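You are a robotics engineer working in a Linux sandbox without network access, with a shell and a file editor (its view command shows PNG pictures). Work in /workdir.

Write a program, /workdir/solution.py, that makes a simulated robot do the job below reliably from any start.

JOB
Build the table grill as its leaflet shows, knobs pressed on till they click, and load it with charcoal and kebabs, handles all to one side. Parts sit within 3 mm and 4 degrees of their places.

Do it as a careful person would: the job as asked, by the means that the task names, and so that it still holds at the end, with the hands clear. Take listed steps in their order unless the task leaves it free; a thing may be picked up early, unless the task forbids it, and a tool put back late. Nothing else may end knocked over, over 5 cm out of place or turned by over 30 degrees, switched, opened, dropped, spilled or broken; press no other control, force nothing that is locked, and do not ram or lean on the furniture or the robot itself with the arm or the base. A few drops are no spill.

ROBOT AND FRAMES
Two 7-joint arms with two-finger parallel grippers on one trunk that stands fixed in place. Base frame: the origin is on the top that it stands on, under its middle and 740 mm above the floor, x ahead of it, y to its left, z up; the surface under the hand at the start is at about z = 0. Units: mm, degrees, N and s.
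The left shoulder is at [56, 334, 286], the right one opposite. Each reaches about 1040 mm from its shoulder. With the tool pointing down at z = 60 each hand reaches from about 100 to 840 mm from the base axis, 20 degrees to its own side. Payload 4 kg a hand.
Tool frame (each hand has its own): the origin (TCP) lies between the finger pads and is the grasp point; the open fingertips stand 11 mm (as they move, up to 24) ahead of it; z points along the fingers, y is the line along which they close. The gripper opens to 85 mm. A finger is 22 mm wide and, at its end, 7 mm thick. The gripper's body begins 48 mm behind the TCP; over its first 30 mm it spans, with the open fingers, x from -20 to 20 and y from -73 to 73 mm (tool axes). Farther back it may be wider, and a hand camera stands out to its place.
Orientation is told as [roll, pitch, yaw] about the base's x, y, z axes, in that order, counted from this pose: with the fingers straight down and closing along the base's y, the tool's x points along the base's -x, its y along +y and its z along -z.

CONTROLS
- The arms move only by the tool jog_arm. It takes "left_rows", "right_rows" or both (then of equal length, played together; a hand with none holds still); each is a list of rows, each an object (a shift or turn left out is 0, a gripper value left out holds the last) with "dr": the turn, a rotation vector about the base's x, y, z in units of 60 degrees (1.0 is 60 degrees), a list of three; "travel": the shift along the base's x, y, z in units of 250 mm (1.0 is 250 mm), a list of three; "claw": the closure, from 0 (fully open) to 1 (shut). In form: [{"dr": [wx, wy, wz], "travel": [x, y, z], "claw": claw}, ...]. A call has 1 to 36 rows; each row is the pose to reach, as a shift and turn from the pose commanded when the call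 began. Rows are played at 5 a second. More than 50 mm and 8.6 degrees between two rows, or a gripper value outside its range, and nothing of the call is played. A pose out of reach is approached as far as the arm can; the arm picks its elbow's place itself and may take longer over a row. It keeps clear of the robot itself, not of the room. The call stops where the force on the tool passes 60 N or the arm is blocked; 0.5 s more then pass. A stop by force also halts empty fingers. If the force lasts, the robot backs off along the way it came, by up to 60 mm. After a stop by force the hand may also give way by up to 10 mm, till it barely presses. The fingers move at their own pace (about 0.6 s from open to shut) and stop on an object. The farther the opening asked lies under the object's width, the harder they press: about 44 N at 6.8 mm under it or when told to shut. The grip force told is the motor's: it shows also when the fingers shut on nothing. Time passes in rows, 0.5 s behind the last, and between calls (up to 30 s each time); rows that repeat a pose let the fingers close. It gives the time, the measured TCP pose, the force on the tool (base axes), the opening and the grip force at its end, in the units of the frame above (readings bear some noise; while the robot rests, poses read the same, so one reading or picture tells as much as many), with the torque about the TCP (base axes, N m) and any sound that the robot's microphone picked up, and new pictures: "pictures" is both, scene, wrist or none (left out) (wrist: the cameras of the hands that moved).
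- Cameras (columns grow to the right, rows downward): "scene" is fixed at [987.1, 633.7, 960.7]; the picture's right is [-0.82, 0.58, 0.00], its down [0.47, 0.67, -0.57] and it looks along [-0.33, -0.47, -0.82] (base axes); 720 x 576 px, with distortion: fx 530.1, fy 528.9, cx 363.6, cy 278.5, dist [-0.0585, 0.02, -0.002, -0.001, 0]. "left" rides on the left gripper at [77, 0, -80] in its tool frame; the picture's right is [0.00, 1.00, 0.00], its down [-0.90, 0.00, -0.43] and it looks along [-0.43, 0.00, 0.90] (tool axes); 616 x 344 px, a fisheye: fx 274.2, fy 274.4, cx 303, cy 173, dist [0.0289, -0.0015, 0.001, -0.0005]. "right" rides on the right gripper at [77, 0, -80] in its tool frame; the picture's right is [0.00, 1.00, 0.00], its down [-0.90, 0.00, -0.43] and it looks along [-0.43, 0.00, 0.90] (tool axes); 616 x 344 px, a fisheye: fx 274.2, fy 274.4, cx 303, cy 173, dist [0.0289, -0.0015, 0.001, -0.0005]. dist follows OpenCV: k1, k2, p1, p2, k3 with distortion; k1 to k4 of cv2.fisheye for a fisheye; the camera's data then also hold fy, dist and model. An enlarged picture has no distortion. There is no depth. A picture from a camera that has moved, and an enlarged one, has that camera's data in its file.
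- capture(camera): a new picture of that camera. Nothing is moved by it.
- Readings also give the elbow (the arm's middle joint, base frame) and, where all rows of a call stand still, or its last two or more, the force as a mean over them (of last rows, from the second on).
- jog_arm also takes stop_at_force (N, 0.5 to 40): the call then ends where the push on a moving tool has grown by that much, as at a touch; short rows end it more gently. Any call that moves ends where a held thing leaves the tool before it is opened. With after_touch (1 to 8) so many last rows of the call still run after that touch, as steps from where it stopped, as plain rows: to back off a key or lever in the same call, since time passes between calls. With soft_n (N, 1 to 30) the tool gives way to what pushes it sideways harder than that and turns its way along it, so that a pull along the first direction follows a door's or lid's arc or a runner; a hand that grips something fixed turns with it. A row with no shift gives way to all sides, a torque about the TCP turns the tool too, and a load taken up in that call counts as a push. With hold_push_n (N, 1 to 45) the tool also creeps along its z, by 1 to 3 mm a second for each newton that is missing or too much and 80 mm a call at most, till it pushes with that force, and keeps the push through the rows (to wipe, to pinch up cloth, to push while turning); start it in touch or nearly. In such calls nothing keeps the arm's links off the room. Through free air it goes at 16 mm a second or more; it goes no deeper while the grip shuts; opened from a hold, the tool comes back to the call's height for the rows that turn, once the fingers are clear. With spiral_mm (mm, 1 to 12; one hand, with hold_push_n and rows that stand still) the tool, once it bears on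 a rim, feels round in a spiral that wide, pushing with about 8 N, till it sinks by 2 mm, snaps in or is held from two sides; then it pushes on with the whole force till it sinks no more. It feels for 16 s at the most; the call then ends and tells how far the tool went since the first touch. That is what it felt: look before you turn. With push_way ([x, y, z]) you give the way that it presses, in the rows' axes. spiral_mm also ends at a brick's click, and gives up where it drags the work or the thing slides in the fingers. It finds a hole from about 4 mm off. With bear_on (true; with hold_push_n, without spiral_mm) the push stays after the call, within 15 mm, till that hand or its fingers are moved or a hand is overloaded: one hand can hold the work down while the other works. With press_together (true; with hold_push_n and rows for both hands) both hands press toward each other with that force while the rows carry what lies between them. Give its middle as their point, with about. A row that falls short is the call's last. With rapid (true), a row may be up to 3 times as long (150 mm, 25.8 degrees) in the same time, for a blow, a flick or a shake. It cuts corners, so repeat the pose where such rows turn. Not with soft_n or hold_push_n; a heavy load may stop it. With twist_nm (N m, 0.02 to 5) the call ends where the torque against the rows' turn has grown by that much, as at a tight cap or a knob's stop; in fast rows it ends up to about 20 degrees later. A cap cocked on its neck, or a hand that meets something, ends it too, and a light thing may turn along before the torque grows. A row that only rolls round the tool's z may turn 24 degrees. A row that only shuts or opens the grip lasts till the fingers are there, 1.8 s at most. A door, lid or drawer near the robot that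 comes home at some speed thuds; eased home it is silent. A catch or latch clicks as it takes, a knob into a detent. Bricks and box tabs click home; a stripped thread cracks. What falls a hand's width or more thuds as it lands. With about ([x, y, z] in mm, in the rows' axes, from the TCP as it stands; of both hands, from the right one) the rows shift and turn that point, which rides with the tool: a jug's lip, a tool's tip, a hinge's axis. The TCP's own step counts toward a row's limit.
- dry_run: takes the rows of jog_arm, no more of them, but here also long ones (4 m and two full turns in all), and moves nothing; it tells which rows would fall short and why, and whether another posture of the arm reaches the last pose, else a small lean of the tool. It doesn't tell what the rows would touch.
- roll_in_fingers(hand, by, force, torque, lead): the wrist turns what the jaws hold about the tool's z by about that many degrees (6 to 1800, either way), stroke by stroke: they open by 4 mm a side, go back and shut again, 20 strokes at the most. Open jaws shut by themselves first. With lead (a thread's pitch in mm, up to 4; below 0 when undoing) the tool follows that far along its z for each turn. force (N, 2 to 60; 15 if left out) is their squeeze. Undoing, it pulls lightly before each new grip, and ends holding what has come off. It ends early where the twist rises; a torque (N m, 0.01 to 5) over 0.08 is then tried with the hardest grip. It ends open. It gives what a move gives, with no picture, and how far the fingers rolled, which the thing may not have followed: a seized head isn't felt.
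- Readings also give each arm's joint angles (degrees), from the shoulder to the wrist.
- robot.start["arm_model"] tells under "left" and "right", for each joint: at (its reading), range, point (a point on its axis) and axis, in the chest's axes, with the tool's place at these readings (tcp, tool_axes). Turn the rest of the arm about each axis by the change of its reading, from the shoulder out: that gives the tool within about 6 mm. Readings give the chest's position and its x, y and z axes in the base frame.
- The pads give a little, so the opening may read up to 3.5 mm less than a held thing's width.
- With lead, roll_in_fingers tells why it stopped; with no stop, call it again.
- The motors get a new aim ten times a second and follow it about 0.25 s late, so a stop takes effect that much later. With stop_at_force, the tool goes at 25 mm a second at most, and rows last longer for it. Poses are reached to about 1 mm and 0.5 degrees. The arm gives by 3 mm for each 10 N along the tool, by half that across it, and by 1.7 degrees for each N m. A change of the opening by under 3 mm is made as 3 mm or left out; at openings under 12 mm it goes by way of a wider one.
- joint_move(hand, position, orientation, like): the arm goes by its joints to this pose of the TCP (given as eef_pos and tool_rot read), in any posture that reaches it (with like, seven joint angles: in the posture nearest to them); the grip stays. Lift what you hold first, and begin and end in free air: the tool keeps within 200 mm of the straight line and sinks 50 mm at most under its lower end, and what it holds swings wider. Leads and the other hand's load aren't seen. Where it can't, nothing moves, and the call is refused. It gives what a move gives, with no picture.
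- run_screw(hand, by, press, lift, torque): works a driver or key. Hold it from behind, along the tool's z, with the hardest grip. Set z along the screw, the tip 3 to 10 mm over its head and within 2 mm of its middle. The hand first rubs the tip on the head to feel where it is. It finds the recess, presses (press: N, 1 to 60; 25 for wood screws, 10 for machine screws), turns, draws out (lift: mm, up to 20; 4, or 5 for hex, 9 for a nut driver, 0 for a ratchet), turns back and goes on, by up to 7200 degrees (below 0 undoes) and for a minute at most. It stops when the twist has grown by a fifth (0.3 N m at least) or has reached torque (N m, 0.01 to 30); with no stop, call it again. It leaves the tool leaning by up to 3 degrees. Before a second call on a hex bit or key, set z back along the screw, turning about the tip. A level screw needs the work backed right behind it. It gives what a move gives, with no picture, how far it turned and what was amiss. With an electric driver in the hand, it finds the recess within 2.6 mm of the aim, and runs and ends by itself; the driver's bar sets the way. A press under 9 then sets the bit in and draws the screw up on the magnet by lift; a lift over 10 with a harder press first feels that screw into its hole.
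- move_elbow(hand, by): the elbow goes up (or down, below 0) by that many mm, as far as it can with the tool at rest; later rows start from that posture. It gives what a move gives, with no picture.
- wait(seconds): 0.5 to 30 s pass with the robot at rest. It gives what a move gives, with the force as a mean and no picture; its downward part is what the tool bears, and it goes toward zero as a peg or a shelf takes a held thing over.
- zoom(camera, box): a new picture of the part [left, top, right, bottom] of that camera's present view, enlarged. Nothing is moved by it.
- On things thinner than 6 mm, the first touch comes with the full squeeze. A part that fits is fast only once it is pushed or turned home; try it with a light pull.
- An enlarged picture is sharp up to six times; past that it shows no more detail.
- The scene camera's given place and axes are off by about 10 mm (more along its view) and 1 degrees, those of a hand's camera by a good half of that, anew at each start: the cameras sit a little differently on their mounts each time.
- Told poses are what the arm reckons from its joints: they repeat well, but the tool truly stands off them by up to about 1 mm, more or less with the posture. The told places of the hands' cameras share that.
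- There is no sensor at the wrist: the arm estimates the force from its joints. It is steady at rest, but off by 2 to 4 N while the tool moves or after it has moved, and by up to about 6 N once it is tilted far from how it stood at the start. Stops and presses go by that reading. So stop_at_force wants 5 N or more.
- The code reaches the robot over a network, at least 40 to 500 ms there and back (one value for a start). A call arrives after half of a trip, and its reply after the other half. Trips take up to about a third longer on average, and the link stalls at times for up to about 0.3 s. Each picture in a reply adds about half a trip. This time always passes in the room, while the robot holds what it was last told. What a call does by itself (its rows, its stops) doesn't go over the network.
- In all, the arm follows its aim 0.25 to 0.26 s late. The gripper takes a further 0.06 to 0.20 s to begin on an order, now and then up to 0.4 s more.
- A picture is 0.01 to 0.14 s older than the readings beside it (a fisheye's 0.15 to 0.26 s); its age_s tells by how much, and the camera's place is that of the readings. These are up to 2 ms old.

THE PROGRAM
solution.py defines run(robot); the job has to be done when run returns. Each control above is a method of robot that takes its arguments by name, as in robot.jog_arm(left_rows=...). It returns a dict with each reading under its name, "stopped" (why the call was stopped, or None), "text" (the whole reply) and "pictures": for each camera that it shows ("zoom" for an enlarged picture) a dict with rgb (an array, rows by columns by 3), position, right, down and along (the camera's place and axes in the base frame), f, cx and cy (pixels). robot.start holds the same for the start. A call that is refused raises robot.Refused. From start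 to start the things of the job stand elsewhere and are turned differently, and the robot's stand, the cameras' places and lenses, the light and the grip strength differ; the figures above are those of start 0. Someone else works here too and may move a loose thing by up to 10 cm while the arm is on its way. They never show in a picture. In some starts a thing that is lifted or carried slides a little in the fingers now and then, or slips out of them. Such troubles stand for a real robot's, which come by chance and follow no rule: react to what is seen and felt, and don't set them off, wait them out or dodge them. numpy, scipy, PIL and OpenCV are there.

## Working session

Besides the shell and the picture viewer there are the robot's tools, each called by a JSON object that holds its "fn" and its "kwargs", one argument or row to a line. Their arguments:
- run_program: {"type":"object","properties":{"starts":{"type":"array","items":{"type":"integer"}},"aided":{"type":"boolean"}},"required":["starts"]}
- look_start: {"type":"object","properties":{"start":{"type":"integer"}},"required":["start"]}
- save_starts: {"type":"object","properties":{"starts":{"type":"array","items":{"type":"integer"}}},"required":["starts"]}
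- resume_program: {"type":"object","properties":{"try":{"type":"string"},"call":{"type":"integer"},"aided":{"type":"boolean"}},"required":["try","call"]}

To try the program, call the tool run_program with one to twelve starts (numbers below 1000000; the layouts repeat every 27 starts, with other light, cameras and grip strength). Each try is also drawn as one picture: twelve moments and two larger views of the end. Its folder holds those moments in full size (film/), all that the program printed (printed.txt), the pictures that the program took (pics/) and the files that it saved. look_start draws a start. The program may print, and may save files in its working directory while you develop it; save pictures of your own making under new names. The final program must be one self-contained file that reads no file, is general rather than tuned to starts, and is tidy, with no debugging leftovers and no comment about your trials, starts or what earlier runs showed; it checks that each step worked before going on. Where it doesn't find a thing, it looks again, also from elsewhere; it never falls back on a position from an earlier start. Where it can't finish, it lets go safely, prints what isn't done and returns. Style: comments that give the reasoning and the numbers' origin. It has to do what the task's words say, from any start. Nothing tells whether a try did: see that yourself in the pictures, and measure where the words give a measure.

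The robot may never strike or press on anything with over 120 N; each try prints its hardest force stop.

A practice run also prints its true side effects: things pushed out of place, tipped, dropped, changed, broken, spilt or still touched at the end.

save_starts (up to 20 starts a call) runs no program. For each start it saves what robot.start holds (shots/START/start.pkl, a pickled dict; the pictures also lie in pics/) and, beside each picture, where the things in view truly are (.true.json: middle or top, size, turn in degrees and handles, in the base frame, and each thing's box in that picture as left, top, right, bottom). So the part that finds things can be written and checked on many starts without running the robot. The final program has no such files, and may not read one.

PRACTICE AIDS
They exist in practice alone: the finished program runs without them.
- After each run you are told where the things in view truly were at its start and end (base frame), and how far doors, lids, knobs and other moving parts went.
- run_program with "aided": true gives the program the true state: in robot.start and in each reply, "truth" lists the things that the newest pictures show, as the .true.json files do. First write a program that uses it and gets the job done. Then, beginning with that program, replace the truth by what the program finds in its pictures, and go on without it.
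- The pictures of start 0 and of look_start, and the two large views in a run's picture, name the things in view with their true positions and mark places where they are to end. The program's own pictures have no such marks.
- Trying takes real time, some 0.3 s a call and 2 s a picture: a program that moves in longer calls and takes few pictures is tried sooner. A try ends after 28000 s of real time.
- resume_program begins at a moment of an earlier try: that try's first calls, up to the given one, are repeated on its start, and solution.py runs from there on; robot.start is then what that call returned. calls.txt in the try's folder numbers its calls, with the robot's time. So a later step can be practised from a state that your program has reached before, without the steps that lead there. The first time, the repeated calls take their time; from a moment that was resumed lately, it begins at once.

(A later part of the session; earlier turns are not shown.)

```bash
cd /workdir && cat src/g_bench.py
```

```text
# ----------------------------------------------------------------------------
# What the robot knows of the table, and how it moves over it.
# ----------------------------------------------------------------------------
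ROOM_WALL = Solids.of([box((-200, 1200), (-700, -425), (0, 1200))])  # along the table's right edge
PARKED = {"left": tool_at((390, 440, 350), 90), "right": tool_at((390, -270, 350), -90)}


class Trouble(Exception):
    """Something isn't as expected, and the table has to be looked over again."""


class Part:
    def __init__(self, kind, T):
        self.kind, self.shape, self.pose = kind, SHAPES[kind], T
        self.seat = None  # once it sits on the frame
        self.home, self.grip = None, None  # where and how it was last taken up

    @property
    def middle(self):
        return apply(self.pose, self.shape.middle)

    def corners(self, T=None):
        return apply(self.pose if T is None else T, self.shape.box)

    def samples(self):
        """Some forty points of its edges."""
        return apply(self.pose, self.shape.points[::1 + len(self.shape.points) // 40])

    def overlaps(self, other):
        """Whether the middle of one lies in the other's box."""
        return any(Solids.of([a.corners()]).distance(b.middle[None])[0] < 8 for a, b in ((self, other), (other, self)))


class Room:
    """The obstacles for one hand."""

    def __init__(self, hand, parts, solids):
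        self.hand = hand
        self.solids = sum((p.shape.bulk.at(p.pose) for p in parts), solids)
        self.corners = np.vstack([apply(p.pose, p.shape.bulk_corners) for p in parts] + [np.zeros((1, 3))])

    def clearance(self, T, gap):
        """How far the gripper and its arm stay from things; negative if they would meet the table."""
        body = gripper(round(gap))
        local = np.r_[body.points, CAMERA_HOUSING.points]
        points = apply(T, local)
        if np.any(points[:, 2] < np.where(local[:, 2] < -20, 10, 1.5)):  # only the fingers may come near it
            return -1.0
        axes = np.vstack([np.linspace(a, b, 8) for a, b in self.hand.links(T)[1:]])
        return min(self.solids.distance(points, 25).min(),
                   body.distance(apply(inverse(T), self.corners), 25).min(),
                   self.solids.distance(axes, 80).min() - Hand.LINK_RADIUS)

    def clearance_of(self, shape, T):
        """How far a part at the pose T stays from things."""
        return min(self.solids.distance(apply(T, shape.points[::3]), 30).min(),
                   shape.bulk.distance(apply(inverse(T), self.corners), 30).min())

    def risk(self, poses, gap):
        """How closely a path shaves things. The arm cuts corners by some 10 mm, and a load sags."""
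        risk, load = 0.0, self.hand.load
        for T in poses:
            risk += max(0, 18 - self.clearance(T, gap)) ** 2
            if load:
                T = T @ self.hand.hold
                risk += max(0, 25 - min(self.clearance_of(load.shape, T), load.corners(T)[:, 2].min())) ** 2
        return risk


class Bench:
    def __init__(self, robot):
        self.hands = [Hand(robot, "left"), Hand(robot, "right")]
        self.scene = Camera(robot, "scene")
        self.scene.lens.robot = self.robot_solids()
        self.parts = []
        self.holders = []  # the rack and the tray, which matter only as obstacles
        self.table = Solids()  # the space over what is surely table top

    def robot_solids(self):
        return self.hands[0].solids() + self.hands[1].solids()

    def all(self, kind):
        return [p for p in self.parts if p.kind == kind]

    @property
    def frame(self):
        return self.all("frame")[0]

    def on_grill(self, part):
        x, y, z = apply(inverse(self.frame.pose), part.middle)
        return abs(x) < PIN_X + 10 and abs(y) < PIN_Y + 10 and z > PLATE_TOP

    def opening(self, grip, part):
        """How wide to open for a part; on the grill there is little room."""
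        return grip.parting if self.on_grill(part) else grip.opening

    def move_frame(self, T):
        """What sits on the frame goes with it."""
        change = T @ inverse(self.frame.pose)
        for part in self.parts:
            if part.kind == "frame" or part.seat is not None:
                part.pose = change @ part.pose

    def screens(self, *but):
        return sum((p.shape.at(p.pose) for p in self.parts if p not in but), Solids())

    def cover(self, kind, *but):
        """The frame doesn't count among the things of a tone, as parts of any tone lie on it."""
        unlike = [p for p in self.parts if p.kind in ("frame", "leaflet") or LOOKS[p.kind].tone != LOOKS[kind].tone]
        return Cover(self.screens(*but), self.screens(*but, *unlike).grown(2))

    def other(self, hand):
        return self.hands[hand is self.hands[0]]

    def room(self, hand, *but, berth=55, wall=ROOM_WALL):
        """The elbows' places are known only roughly, so the other arm gets a wide berth."""
        other = self.other(hand)
        parts = [p for p in self.parts if p not in but and p is not hand.load]
        return Room(hand, parts + self.holders, other.solids(PARKED[other.side]).grown(berth) + wall)

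    # --- moving ---
    def route(self, hand, end, gap):
        """Straight up, across no lower than the height that clears everything, and straight down."""
        room, start = self.room(hand, berth=15, wall=Solids()), hand.aim  # no height would clear the room's wall
        best = None
        for height in min(start[2, 3], end[2, 3]) + np.arange(0, 420, 20):
            over_start, over_end = (raised(T, max(height - T[2, 3], 0)) for T in (start, end))
            up, down = hand.drawn_in(over_start), hand.drawn_in(over_end)
            across = [up, *hand.sweep(up, down)]
            if best and max(hand.posture(T)[1] for T in across) > hand.BEND + 3:
                break
            midway = [a @ twist(difference(a, b) / 2) for a, b in zip(across, across[1:])]
            risk = room.risk(across + midway, max(gap, hand.gap))
            if best is None or risk < best[0] - 10:
                rise = [hand.drawn_in(T) for T in straight(start, over_start)]
                sink = [hand.drawn_in(T) for T in straight(over_end, end)]
                # The arm follows late and so cuts corners, unless their poses are repeated.
                best = risk, rise, [*across, down, *sink[:-1], end]
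            if risk < 10:
                break
        return best[1:]

    def go(self, hand, end, gap=None):
        """Take a hand to a pose through free air, after parking the other one."""
        self.park(self.other(hand))
        self.drive(hand, end, gap)

    def park(self, *hands):
        for hand in hands:
            if apart(hand.pose, PARKED[hand.side])[0] > 20:
                self.drive(hand, PARKED[hand.side], None)

    def drive(self, hand, end, gap):
        def travel(poses):
            if not hand.travel(poses, gap):
                if "upper arm" in hand.stopped:
                    hand.raise_elbow()
                raise Trouble(f"the {hand.side} arm was {hand.stopped}")

        rise, onward = self.route(hand, end, hand.gap if gap is None else gap)
        if hand.elbow_fault(hand.angles, rise + onward) > 25:
            travel(rise)
            hand.swing_elbow(onward)
            rise = []
        travel(rise + onward)

    # --- looking ---
    def picture(self, hand=None, points=None):
        """A picture by a hand's camera or the scene's, enlarged on the points if there are any."""
        if hand:
            picture = hand.camera.take(hand.pose @ MOUNT, points)
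            hand.refine(picture)
        else:
            picture = self.scene.take(self.scene.lens.told, points)
        picture.robot = self.robot_solids()
        return picture

    def view(self, hand, target, roll, distance):
        """Point a hand at a target from a distance, leaning it as far as its reach needs."""
        outward = unit((target - hand.shoulder) * LEVEL)
        for lean in range(0, 46, 5):
            T = tool_at(target, hand.bearing(target) + roll, np.cross(outward, UP) * lean) @ pose(z=-distance)
            if hand.span(T) < hand.SPAN - 20 and hand.posture(T)[1] < hand.BEND - 5:
                break
        self.go(hand, hand.drawn_in(T), FULL_GAP)

    def viewpoints(self, hand, parts, distance):
        """Three tool poses, aslant and far apart, from which little hides some parts."""
        points = np.vstack([p.samples() for p in parts])
        room, screens, options = self.room(hand), self.screens(*parts), []
        leans = [apply(pose(yaw=yaw), (lean, 0, 0)) for lean in (12, 30) for yaw in range(0, 360, 45)]
        for yaw, lean in itertools.product(range(0, 360, 45), leans):
            T = tool_at(points.mean(0), yaw, lean) @ pose(z=-distance)
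            if hand.strain(T) < 0.7 and room.clearance(T, FULL_GAP) > 20:
                eye = (T @ MOUNT)[:3, 3]
                options.append((T, unit(eye - points.mean(0)), 1 - screens.hide(points, eye).mean()))
        poses, sides = [], [UP]
        for _ in range(min(3, len(options))):
            T, side, _ = max(options, key=lambda o: o[2] ** 2 * np.linalg.norm(o[1] - sides, axis=1).min())
            poses.append(T)
            sides.append(side)
        return sorted(poses, key=lambda T: hand.posture(T)[2], reverse=hand.roll > 180)

    def look_closely(self, parts, *also):
        """Enlarged pictures of some parts from three sides, and the wide ones from there."""
        window = np.vstack([p.corners() for p in (*parts, *also)])
        hand = min(self.hands, key=lambda h: np.linalg.norm(h.shoulder - window.mean(0)))
        close, wide = [], []
        for T in self.viewpoints(hand, parts, 120 + np.ptp(window, 0).max() / 2):
            self.go(hand, T, FULL_GAP)
            close.append(self.picture(hand, bounding_box(np.r_[window - 15, window + 15])))
            wide.append(self.picture(hand))
        return close, wide
```

```bash
cd /workdir && cat src/h_survey.py
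```

```text
# ----------------------------------------------------------------------------
# Looking the table over.
# ----------------------------------------------------------------------------
# The big and tall parts come first, as they hide the others.
COUNTS = {"long wall": 2, "short wall": 2, "grate": 1, "pan": 1, "kebab": 4, "briquette": 5, "knob": 4}
LIES_AT = {"long wall": 10.0, "short wall": 10.0, "kebab": 4.0}  # on the rack's board and the tray
# A part that fell may lie higher: on a low thing, or if it is small, in or on the grill.
LIFTS = {"kebab": (0, 20, 50, 95), "briquette": (0, 20, 45, 70), "knob": (0, 20, 45, 109)}
# How far such a part may be tilted and turned about its own axes, where it shows.
ASKEW = {"kebab": (0, 6, 4), "briquette": (12, 10, 8), "knob": (14, 14, 0)}
SHAKES = [sense * shake for shake in np.diag([16, 8, 12, 10, 6, 0])[:5] for sense in (1, -1)]
VOXEL = 8.0
# Each hand looks down on its half of the table from four spots, turning its camera as it goes.
VIEW_SPOTS = {"left": [(470, 400), (720, 400), (720, 150), (470, 150)],
              "right": [(470, -260), (720, -260), (720, -50), (470, -50)]}


def fit_part(part, pictures, screens, shift, angle, own_axes=False):
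    """Move a part to where it fits the pictures. It may be off by a shift and by an angle
    about its middle, both in the room's axes or in its own."""
    pivot = part.pose @ pose(*part.shape.middle) if own_axes else pose(*part.middle)
    unknowns, within = Unknowns(), inverse(pivot) @ part.pose
    move = unknowns.add(shift, angle)
    fit = Fit([seen_by(p, part.shape, lambda x: pivot @ move(x) @ within, screens) for p in pictures], unknowns.sigma)
    part.pose = pivot @ move(fit.x) @ within
    return fit


def fit_lying(part, pictures, screens, shift):
    """The same for a part that can only have slid and turned on what it lies on."""
    height, spins = part.pose[2, 3], part.kind == "knob" and tilt_of(part.pose) < 20  # no turn of that shows
    angle = 0 if spins else np.degrees(shift / LOOKS[part.kind].half[0])
    fit = fit_part(part, best_pictures(pictures, part, screens), screens, (shift, shift, 0.7), (0, 0, angle))
    part.pose[2, 3] = height  # it was free only to take up the camera's error
    return fit


def best_pictures(pictures, part, screens):
    """The four pictures that show most of a part, and largest."""
    def worth(picture):
        distance = np.linalg.norm(picture.pose[:3, 3] - part.middle)
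        return in_view(picture, part.samples(), screens).mean() ** 2 * picture.focal[0] / distance

    return sorted(pictures, key=worth)[-4:]


def ways_to_lie(part):
    """The poses that look alike from afar. A knob may stand on either end or lie on its
    side, and a large part that doesn't lie as usual may be upside down."""
    spins = [turn()]
    if part.kind == "knob":
        spins += [turn(y=180)] + [pose(yaw=yaw) @ turn(y=90) for yaw in range(0, 360, 30)]
    elif part.kind not in LIFTS and (tilt_of(part.pose) > 1 or part.pose[2, 2] < 0):
        spins += [turn(y=180)]
    return [part.pose @ pose(*part.shape.middle) @ spin @ pose(*-part.shape.middle) for spin in spins]


def fit_freely(part, close, wide, screens):
    """Move a part to where it fits best, whichever way it lies. Parallel edges can hold a fit
    at a wrong tilt or a bar's width too far, so it is shaken out of there a few times."""
    angle, middle = np.array(ASKEW.get(part.kind, (8, 5, 3))), pose(*part.shape.middle)

    def fitted(T):
        trial = Part(part.kind, T)
        for pictures, shift, spread in ((wide, 6, 1.0), (close, 2.5, 0.5), (close, 1, 0.2)):
            fit = fit_part(trial, pictures, screens, shift, angle * spread, own_axes=True)
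        return fit.merit(), fit, trial.pose

    results = [fitted(T) for T in ways_to_lie(part)]
    for shake in () if part.kind == "knob" else SHAKES:
        results.append(fitted(max(results, key=lambda r: r[0])[2] @ middle @ twist(shake) @ inverse(middle)))
    _, fit, part.pose = max(results, key=lambda r: r[0])
    return fit


def likeliest_pose(shape, evidence, rng):
    """The pose, of all in space, that gathers most evidence in a shape, and the share of its
    points that have some. Poses are drawn at random, and then ever closer about the best."""
    outline = shape.points[::1 + len(shape.points) // 30] - shape.middle
    points, corner = np.r_[0.93 * outline, 0.5 * outline], np.r_[REACHED_AREA[0], -VOXEL]
    places = corner + VOXEL * np.array(np.unravel_index(np.argsort(-evidence, None)[:2000], evidence.shape)).T
    places, spins = np.tile(places, (3, 1)), Rotation.random(6000, rng)
    for shift in np.geomspace(25, 1, 25):
        spots = points @ spins.inv().as_matrix() + places[:, None]
        gathered = map_coordinates(evidence, ((spots - corner) / VOXEL).T, order=1, cval=evidence.min())
        best = np.argsort(-gathered.sum(0))[:300]
        result = from_axes(spins[best[0]].as_matrix(), places[best[0]]), np.mean(gathered[:, best[0]] > 0)
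        shakes = shift * rng.normal(size=(3000, 6)) * rng.uniform(size=(3000, 1))
        places = places[best.repeat(10)] + shakes[:, :3]
        spins = Rotation.from_rotvec(shakes[:, 3:], degrees=True) * spins[best.repeat(10)]
    return result[0] @ pose(*-shape.middle), result[1]


class Survey:
    def __init__(self, bench):
        self.bench, self.rounds, self.done = bench, 0, False

    def look_round(self):
        """Pictures of the whole table; each round takes them from other sides."""
        bench, pictures = self.bench, []
        self.rounds += 1
        for hand, sense in zip(bench.hands, (1, -1)):
            for k, spot in enumerate(VIEW_SPOTS[hand.side], self.rounds - 1):
                aside = 30 * np.sin(np.array([2.4, 1.3]) * (self.rounds - 1))
                bench.view(hand, np.array([*spot + aside, 20.0]), 180 + sense * (-110, -40, 40, 110)[k % 4], 260)
                pictures.append(bench.picture(hand))
        return pictures

    def scene_picture(self):
        self.bench.park(*self.bench.hands)
        return self.bench.picture(None, box(*REACHED_AREA.T, (0, 260)))

    def suggest(self, kind, count, pictures, others, lift=0):
        """Rated places for parts of a kind, as they usually lie, that don't overlap the others."""
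        look, screens = LOOKS[kind], self.bench.screens()
        view = TopView(pictures, self.bench.cover(kind), REACHED_AREA, look.height + lift, look.tone)
        for x, y, yaw, score in view.best_places(look, 3 * count + 5):
            for way in (0, 180) if kind == "kebab" else (0,):
                part = Part(kind, pose(x, y, LIES_AT.get(kind, 0) + lift, yaw + way))
                if score > 0.25 and not any(map(part.overlaps, others)):
                    yield np.sqrt(score) * fit_lying(part, pictures, screens, 3).support, part

    def suggest_askew(self, kind, pictures):
        """A rated pose for a large part that may lie any way round: each picture that shows
        its tone at a point over the table speaks for that point, and each other against it."""
        axes = [np.arange(low, high, VOXEL) for low, high in (*REACHED_AREA.T, (-VOXEL, 200))]
        grid = np.stack(np.meshgrid(*axes, indexing="ij"), -1)
        free = (self.bench.table.distance(grid.reshape(-1, 3)).reshape(grid.shape[:3]) < 50) & (grid[..., 2] >= 0)
        tone, views = tone_at(grid[free], LOOKS[kind].tone, pictures, self.bench.cover(kind))
        evidence = np.full(free.shape, -5.0)
        evidence[free] = views * (tone - 0.55)
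        T, share = likeliest_pose(SHAPES[kind], evidence, np.random.default_rng(self.rounds))
        return 0.5 * share, Part(kind, T)

    def find(self, kind, count, pictures, least=0.45):
        """Add up to count parts of a kind that lie free and as usual."""
        bench = self.bench
        for rating, part in sorted(self.suggest(kind, count, pictures, bench.parts), key=lambda r: -r[0]):
            if rating > least and len(bench.all(kind)) < count and not any(map(part.overlaps, bench.parts)):
                bench.parts.append(part)

    def find_leaflet(self, overviews, pictures):
        """The leaflet faces away from the robot, somewhere on the table's near half. The scene
        camera proposes its place; its printed lines can mislead one camera, but not all."""
        screens, rated = self.bench.screens(), []
        for x, y in itertools.product((310, 390), range(-200, 401, 60)):
            leaflet = Part("leaflet", pose(x, y))
            fit_part(leaflet, overviews, screens, (35, 30, 0), (0, 0, 8))
            if all(apart(leaflet.pose, other.pose)[0] > 10 for _, other in rated):
                rated.append((fit_part(leaflet, overviews + pictures, screens, (8, 8, 0), (0, 0, 1.5)), leaflet))
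        fit, leaflet = max(rated, key=lambda r: r[0].support * r[0].count)
        if fit.support < 0.4:
            raise Trouble("the leaflet isn't to be seen")
        self.bench.parts.append(leaflet)

    def calibrate(self):
        """Calibrate all cameras on the frame. Returns the wide pictures taken on the way."""
        bench, frame, wide, places = self.bench, self.bench.frame, [], {}
        for hand in bench.hands[::-1]:
            close = []
            for roll in (55, 140, 220, 305)[::1 if hand.roll < 180 else -1]:
                bench.view(hand, apply(frame.pose, (0, 0, 40)), roll, 240)
                close.append(bench.picture(hand, frame.corners()))
                wide.append(bench.picture(hand))
            of_pads = bench.picture(hand, apply(hand.pose, OPEN_PADS.corners))
            frame.pose, fit = calibrate_hand(hand.camera, of_pads, close, frame.pose)
            if min(s.hits.mean() for s in fit.sights) < 0.65:
                raise Trouble(f"the {hand.side} camera doesn't see the frame alike from all sides")
            places[hand] = frame.pose[:3, 3]
        # Each arm is a mm or two off. They are made to agree on the frame, with the table at z = 0.
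        frame.pose = pose(*np.mean([*places.values()], 0) * LEVEL, yaw_of(frame.pose))
        for hand, place in places.items():
            hand.correct_by(frame.pose[:3, 3] - place)
        bench.park(*bench.hands)
        fit = calibrate_scene(bench.scene, [bench.picture(), bench.picture(None, frame.corners())], frame.pose)
        if fit.support < 0.5:
            raise Trouble("the scene camera doesn't see the frame where the hands do")
        return wide

    def first_look(self):
        bench = self.bench
        bench.parts = []
        for hand in bench.hands:
            hand.unwind_shoulder()
        pictures = self.look_round()
        for hand in bench.hands:
            align_with_pads(hand.camera, [p for p in pictures if p.camera is hand.camera])
        self.find("frame", 1, pictures, least=0.3)  # the cameras' angles aren't calibrated yet
        if not bench.parts:
            raise Trouble("the frame isn't to be seen")
        pictures += self.calibrate() + [self.scene_picture()]
        self.find_leaflet([bench.scene.lens, bench.picture()], pictures)
        for kind, count in COUNTS.items():
            self.find(kind, count, pictures)
            self.search(kind, pictures)
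        # The rack and the tray lie centred under their parts.
        for holder, parts in (("rack", bench.all("long wall") + bench.all("short wall")), ("tray", bench.all("kebab"))):
            if parts:
                middle = np.mean([p.middle for p in parts], 0) * LEVEL
                bench.holders.append(Part(holder, pose(*middle, yaw_of(parts[0].pose))))
        feet = np.vstack([p.corners() for p in bench.parts + bench.holders if p.kind != "leaflet"]) * LEVEL
        bench.table = Solids.of([np.r_[feet - 500 * UP, feet + 500 * UP]])
        self.done = True

    # --- after a trouble ---
    def find_frame_again(self, pictures):
        """Look for the frame where it was, and then ever farther from there."""
        bench, before = self.bench, self.bench.frame.pose
        for shift in sorted(itertools.product((0, -45, 45, -90, 90), repeat=2), key=np.linalg.norm):
            bench.move_frame(shifted(before, (*shift, 0)))
            for spread in (1.0, 0.2):
                fit = self.fit_frame(best_pictures(pictures, bench.frame, Solids()), 18 * spread, 9 * spread)
            if fit.support > 0.6:
                # Wide pictures are good to 4 mm only, so they can't better what was known.
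                if np.abs(bench.frame.corners() - bench.frame.corners(before)).max() < 4:
                    bench.move_frame(before)
                else:
                    self.fit_frame(bench.look_closely([bench.frame])[0], 3, 1)
                return
        bench.move_frame(before)
        raise Trouble("the frame isn't to be seen")

    def fit_frame(self, pictures, shift, angle):
        bench = self.bench
        frame = copy.copy(bench.frame)
        seated = Solids.of(p.corners() for p in bench.parts if p.seat is not None)
        fit = fit_part(frame, pictures, seated, (shift, shift, 0), (0, 0, angle))
        bench.move_frame(frame.pose)
        return fit

    def is_there(self, part, pictures):
        screens, trial = self.bench.screens(part), copy.copy(part)
        if part.kind == "leaflet":
            return fit_part(trial, pictures, screens, (4, 4, 0), (0, 0, 1)).support > 0.4
        fit = fit_lying(trial, pictures, screens, 2)
        return fit.support > 0.55 and fit.support_across() > 0.35 and self.has_its_tone(part, pictures)

    def has_its_tone(self, part, pictures):
        inner = (part.samples() + part.middle) / 2
        tone, views = tone_at(inner, LOOKS[part.kind].tone, pictures, self.bench.cover(part.kind, part))
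        return tone @ views > 0.3 * views.sum()

    def inspect(self, part):
        """Find how a part lies, whichever way that is. False if it isn't there."""
        close, wide = self.bench.look_closely([part])
        fit = fit_freely(part, close, wide, self.bench.screens())
        return fit.support > 0.65 and fit.support_across() > 0.35 and self.has_its_tone(part, wide)

    def search(self, kind, pictures, seats=()):
        """Look for the missing parts of a kind, also in free seats, and inspect the likeliest places."""
        bench, screens, doubts = self.bench, self.bench.screens(), 0
        missing = COUNTS[kind] - len(bench.all(kind))
        if not missing:
            return
        rated = [r for lift in LIFTS.get(kind, (0, 15))
                 for r in self.suggest(kind, missing, pictures, bench.all(kind), lift)]
        if self.done and kind not in LIFTS:
            rated.append(self.suggest_askew(kind, pictures))
        # The grill is dark and full of edges, so a fit on it proves less than one on the table.
        for part in (Part(kind, bench.frame.pose @ seat) for seat in seats):
            rated.append((0.4 * fit_lying(part, pictures, screens, 2).support, part))
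        for rating, part in sorted(rated, key=lambda r: -r[0]):
            if rating < 0.2 or doubts == 3 or len(bench.all(kind)) == COUNTS[kind]:
                break
            if self.has_room(part) and self.has_its_tone(part, pictures):
                if self.inspect(part) and self.has_room(part) and self.lies_clear(part):
                    bench.parts.append(part)
                else:
                    doubts += 1

    def has_room(self, part):
        """Whether a part's middle is no known part's middle, and lies outside all that is known.
        A knob's may lie in a pin."""
        pins = self.bench.all("frame") if part.kind == "knob" else []
        return (self.bench.screens(*pins).distance(part.middle[None])[0] > 0
                and all(np.linalg.norm(p.middle - part.middle) > 15 for p in self.bench.all(part.kind)))

    def lies_clear(self, part):
        """Whether a part reaches no farther into the table or other parts than a fit may err."""
        shape = part.shape
        half = np.maximum(shape.box.max(0) - shape.middle - 3.5, 0)
        core = apply(part.pose, shape.middle + np.clip(shape.points - shape.middle, -half, half))
        cut = self.bench.screens(self.bench.frame).hide(core, part.middle)
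        return np.mean(cut | (core[:, 2] < 0)) < 0.05

    def look_again(self, suspect, kind, seats):
        """Forget the suspect part and all that isn't where it was, and search for what is
        missing. A part of the kind may be in one of the seats."""
        bench = self.bench
        pictures = self.look_round() + [self.scene_picture()]
        bench.parts = [p for p in bench.parts if p is not suspect or p.seat is not None]
        self.find_frame_again(pictures)
        bench.parts = [p for p in bench.parts if p is bench.frame or p.seat is not None or self.is_there(p, pictures)]
        if not bench.all("leaflet"):
            self.find_leaflet([bench.picture()], pictures)
        for other in COUNTS:
            self.search(other, pictures, seats if other == kind else ())
```

```bash
cd /workdir && cat src/i_plan.py
```

```text
# ----------------------------------------------------------------------------
# Planning: which hand takes which part, by which grip, to which seat.
# ----------------------------------------------------------------------------
# The leaflet's steps in their order, with each part's seat in the frame's axes.
# The grate stands in the pan, the briquettes lie across the grate, and a
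# skewer lies in a notch of each long wall.
SEATS = {
    "pan": [pose(z=PLATE_TOP)],
    "grate": [pose(z=32)],
    "long wall": [pose(0, s * PIN_Y, PLATE_TOP) for s in (-1, 1)],
    "short wall": [pose(s * PIN_X, 0, PLATE_TOP, 90) for s in (-1, 1)],
    "knob": [pose(a * PIN_X, b * PIN_Y, POST_TOP) for a in (-1, 1) for b in (-1, 1)],
    "briquette": [pose(u, 0, 42.5, 90) for u in (-84, -42, 0, 42, 84)],
    "kebab": [pose(u, 0, PLATE_TOP + WALL_HEIGHT - NOTCH_DEPTH - 10, 90) for u in NOTCHES],
}
HOVER = 60.0  # above a grip: the fingers are clear of the part, and the camera sees it


def turns(kind):
    """The turns about its z axis after which a part is the same."""
    return [pose(yaw=a) for a in range(0, 360, {"knob": 30, "kebab": 360}.get(kind, 180))]


def clear_of_grill(kind, seat):
    """How far above its seat a part is clear of the pins, or of the knobs on them."""
    return PIN_TOP + (20 if kind in ("briquette", "kebab") else 12) - seat[2, 3]


class Grip:
    """The tool's pose in a part's frame. With the part resting on the table, the pads close on
    the spot (x, y), between the heights low and top, leaning about their closing line so that
    they still lie flat. Doubt is the cost of a hold that is less sure."""

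    def __init__(self, spot, yaw, lean, low, top, width, opening, parting, shut=0.0, doubt=0.0, rest=pose()):
        self.width, self.opening, self.parting, self.shut, self.doubt = width, opening, parting, shut, doubt
        axes, a = pose(yaw=yaw) @ DOWN @ turn(y=lean), np.radians(abs(lean))
        height = low + tips_ahead(width) * np.cos(a) + PAD_HALF * np.sin(a)  # of the TCP
        middle = (low + top) / 2
        self.tool = inverse(rest) @ shifted(axes, np.array([*spot, middle]) - (height - middle) / np.cos(a) * axes[:3, 2])

    def suits(self, shape):
        """Whether the open gripper and its camera stay off the part itself."""
        points = apply(self.tool, np.r_[gripper(self.opening).points, CAMERA_HOUSING.points])
        return shape.distance(points, 10).min() > 1


def grips(spot, yaws, *sizes, most_lean=36, **more):
    return [Grip(spot, yaw, lean, *sizes, **more) for yaw in yaws for lean in range(-most_lean, most_lean + 1, 6)]


def rim_grips(half_width, *sizes):
    """A tray is held by the middle of its long rim, or off the middle if that is crowded."""
    return [grip for x in (0, -60, 60) for grip in grips((x, half_width), (0, 180), *sizes, doubt=abs(x) / 20)]


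# Low, top, the part's width, the opening to take it and the opening to let it go.
GRIPS = {
    "pan": rim_grips(47.2, 8.5, 20, 1.6, 22, 14),  # any lower, a finger lands on a rail
    "grate": rim_grips(46.5, 12, 26, 3, 22, 15),
    "long wall": grips((0, 0), (0,), 68, 90, 3, 22, 15),
    "short wall": grips((0, 0), (0,), 68, 90, 3, 22, 15),
    # A knob on its side is stood up by leaning one way to take it and the other way to seat it.
    "knob": grips((0, 0), (0,), 3, 18, 25, 42, 37, most_lean=54),
    "briquette": grips((0, 0), (90,), 13, 28, 54, 72, 59),  # the walls leave room for 59 only
    # From about 30 N on a kebab is squashed, even by its handle, and under 9 N it droops.
    # The jaws press it with 3.5 N for each mm that the opening lies under its width.
    "kebab": [grip for x in (100, 110) for grip in grips((x, 0), (0, 180), 3, 18, 14, 32, 22, 8.5, doubt=x / 10 - 10)],
}
# These grips can't seat a part, but can bring it to a better place or turn it on its side.
SPARE_GRIPS = {
    "briquette": [grip for x in (0, -13, 13)
                  for grip in grips((x, 0), (0,), 4, 24, 33, 50, 45, doubt=1 + abs(x) / 10)],
    "knob": (grips((0, 0), (0,), 3, 18, 25, 42, 37, most_lean=54, rest=KNOB_ON_TOP)
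             + grips((0, 0), (0,), 4, 21, 25, 42, 37, most_lean=24, rest=KNOB_ON_SIDE)
             + grips((0, 0), (90,), 4, 21, 18, 34, 30, most_lean=12, rest=KNOB_ON_SIDE)),
}


class Option:
    """One end of a move: a part or a seat, the symmetric turn it is taken in, and its cost."""

    def __init__(self, cost, item, turned):
        self.cost, self.item, self.turned = cost, item, turned


class Move:
    def __init__(self, hand, grip, pick, place):
        self.hand, self.grip, self.pick, self.place = hand, grip, pick, place
        idle = apart(hand.pose, PARKED[hand.side])[0] < 20
        self.cost = grip.doubt + pick.cost + place.cost + 0.4 * idle


def cheapest(options):
    return min((o for o in options if o and o.cost < np.inf), key=lambda o: o.cost, default=None)


class Planner:
    """Options are tabled by way of holding, that is by (hand, grip). Tool poses near
    those at which something has just failed cost more."""

    def __init__(self, bench, kind, failed=()):
        self.bench, self.kind, self.failed = bench, kind, failed
        self.ways, self.spare_ways = ([(hand, grip) for grip in table.get(kind, []) if grip.suits(SHAPES[kind])
                                       for hand in bench.hands] for table in (GRIPS, SPARE_GRIPS))

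    def cost(self, room, T, gap, rise):
        """How hard a tool pose is, with a straight rise from it; infinite if it can't be had."""
        if T[2, 2] > -0.5 or (strain := max(room.hand.strain(T), room.hand.strain(backed(T, rise)))) > 1:
            return np.inf
        clearance = np.inf
        for z in (0, 15, 35, 60, 130):
            if (clearance := min(clearance, room.clearance(backed(T, z), gap))) < 0.5:
                return np.inf
        # The hand's camera should see what is between the fingertips.
        blind = room.solids.hide(apply(T, [(0, 0, 10)]), (T @ MOUNT)[:3, 3])[0]
        tried = sum(np.exp(-np.sum((apart(T, other) / np.array([100, 30])) ** 2)) for other in self.failed)
        return 2 * strain ** 2 + 4 / (clearance + 1) + (tilt_of(T) / 42) ** 2 + 1.5 * blind + tried

    def picks(self, ways, parts, *gone):
        """For each way of holding that allows one, the cheapest pick of one of the parts."""
        rooms = {(hand, part): self.bench.room(hand, part, *gone) for hand in self.bench.hands for part in parts}
        return {(hand, grip): option for hand, grip in ways if (option := cheapest(
            Option(self.cost(rooms[hand, part], part.pose @ turned @ grip.tool, self.bench.opening(grip, part), HOVER),
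                   part, turned) for part in parts for turned in turns(self.kind)))}

    def places(self, ways, base, seat, rise, *gone):
        """The same for putting a part in a seat that is given in the axes of a base."""
        rooms = {hand: self.bench.room(hand, *gone) for hand in self.bench.hands}
        return {(hand, grip): option for hand, grip in ways if (option := cheapest(
            Option(self.cost(rooms[hand], base @ seat @ turned @ grip.tool, grip.parting, rise), seat, turned)
            for turned in turns(self.kind)))}

    def on_frame(self, ways, seat, parts):
        return self.places(ways, self.bench.frame.pose, seat, clear_of_grill(self.kind, seat), *parts)

    @staticmethod
    def join(picks, places):
        return cheapest(Move(*way, picks[way], places[way]) for way in picks if way in places)

    def direct(self, parts, seats):
        """For each seat the cheapest move of one of the parts there, or None."""
        picks = self.picks(self.ways, parts)
        return [self.join(picks, self.on_frame(picks, seat, parts)) for seat in seats]

    def free_places(self, *gone):
        """Poses, in a random order, in which a part would rest on bare table with room round it."""
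        shape, room = SHAPES[self.kind], self.bench.room(self.bench.hands[0], *gone)
        rests = [pose(), KNOB_ON_SIDE, KNOB_ON_TOP] if self.kind == "knob" else [] if "wall" in self.kind else [pose()]
        draws = np.random.default_rng(len(self.failed)).uniform((*REACHED_AREA[0], 0), (*REACHED_AREA[1], 360), (3000, 3))
        for (x, y, yaw), rest in zip(draws, itertools.cycle(rests)):
            T = pose(x, y, 0, yaw) @ rest
            if self.bench.table.distance(apply(T, shape.box)).max() < 0 and room.clearance_of(shape, T) > 10:
                yield T

    def by_way_of_table(self, parts, seat):
        """A move to a free place on the table, from which a part can go on to a seat. Failing
        that, to one where it is nearer upright, or can be taken in more ways."""
        picks, onward = self.picks(self.ways + self.spare_ways, parts), self.on_frame(self.ways, seat, parts)
        gone = parts if len(parts) == 1 else []

        def moves():
            for T in itertools.islice(self.free_places(*gone), 300):
                if first := self.join(picks, self.places(picks, pose(), T, HOVER, *gone)):
                    then = self.picks(self.ways + self.spare_ways, [Part(self.kind, T)], *gone)
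                    second = self.join(then, onward)
                    first.cost += second.cost if second else 30 - 10 * T[2, 2] - len(then) / 4
                    yield first

        return cheapest(itertools.islice(moves(), 30)) if picks and onward else None
```

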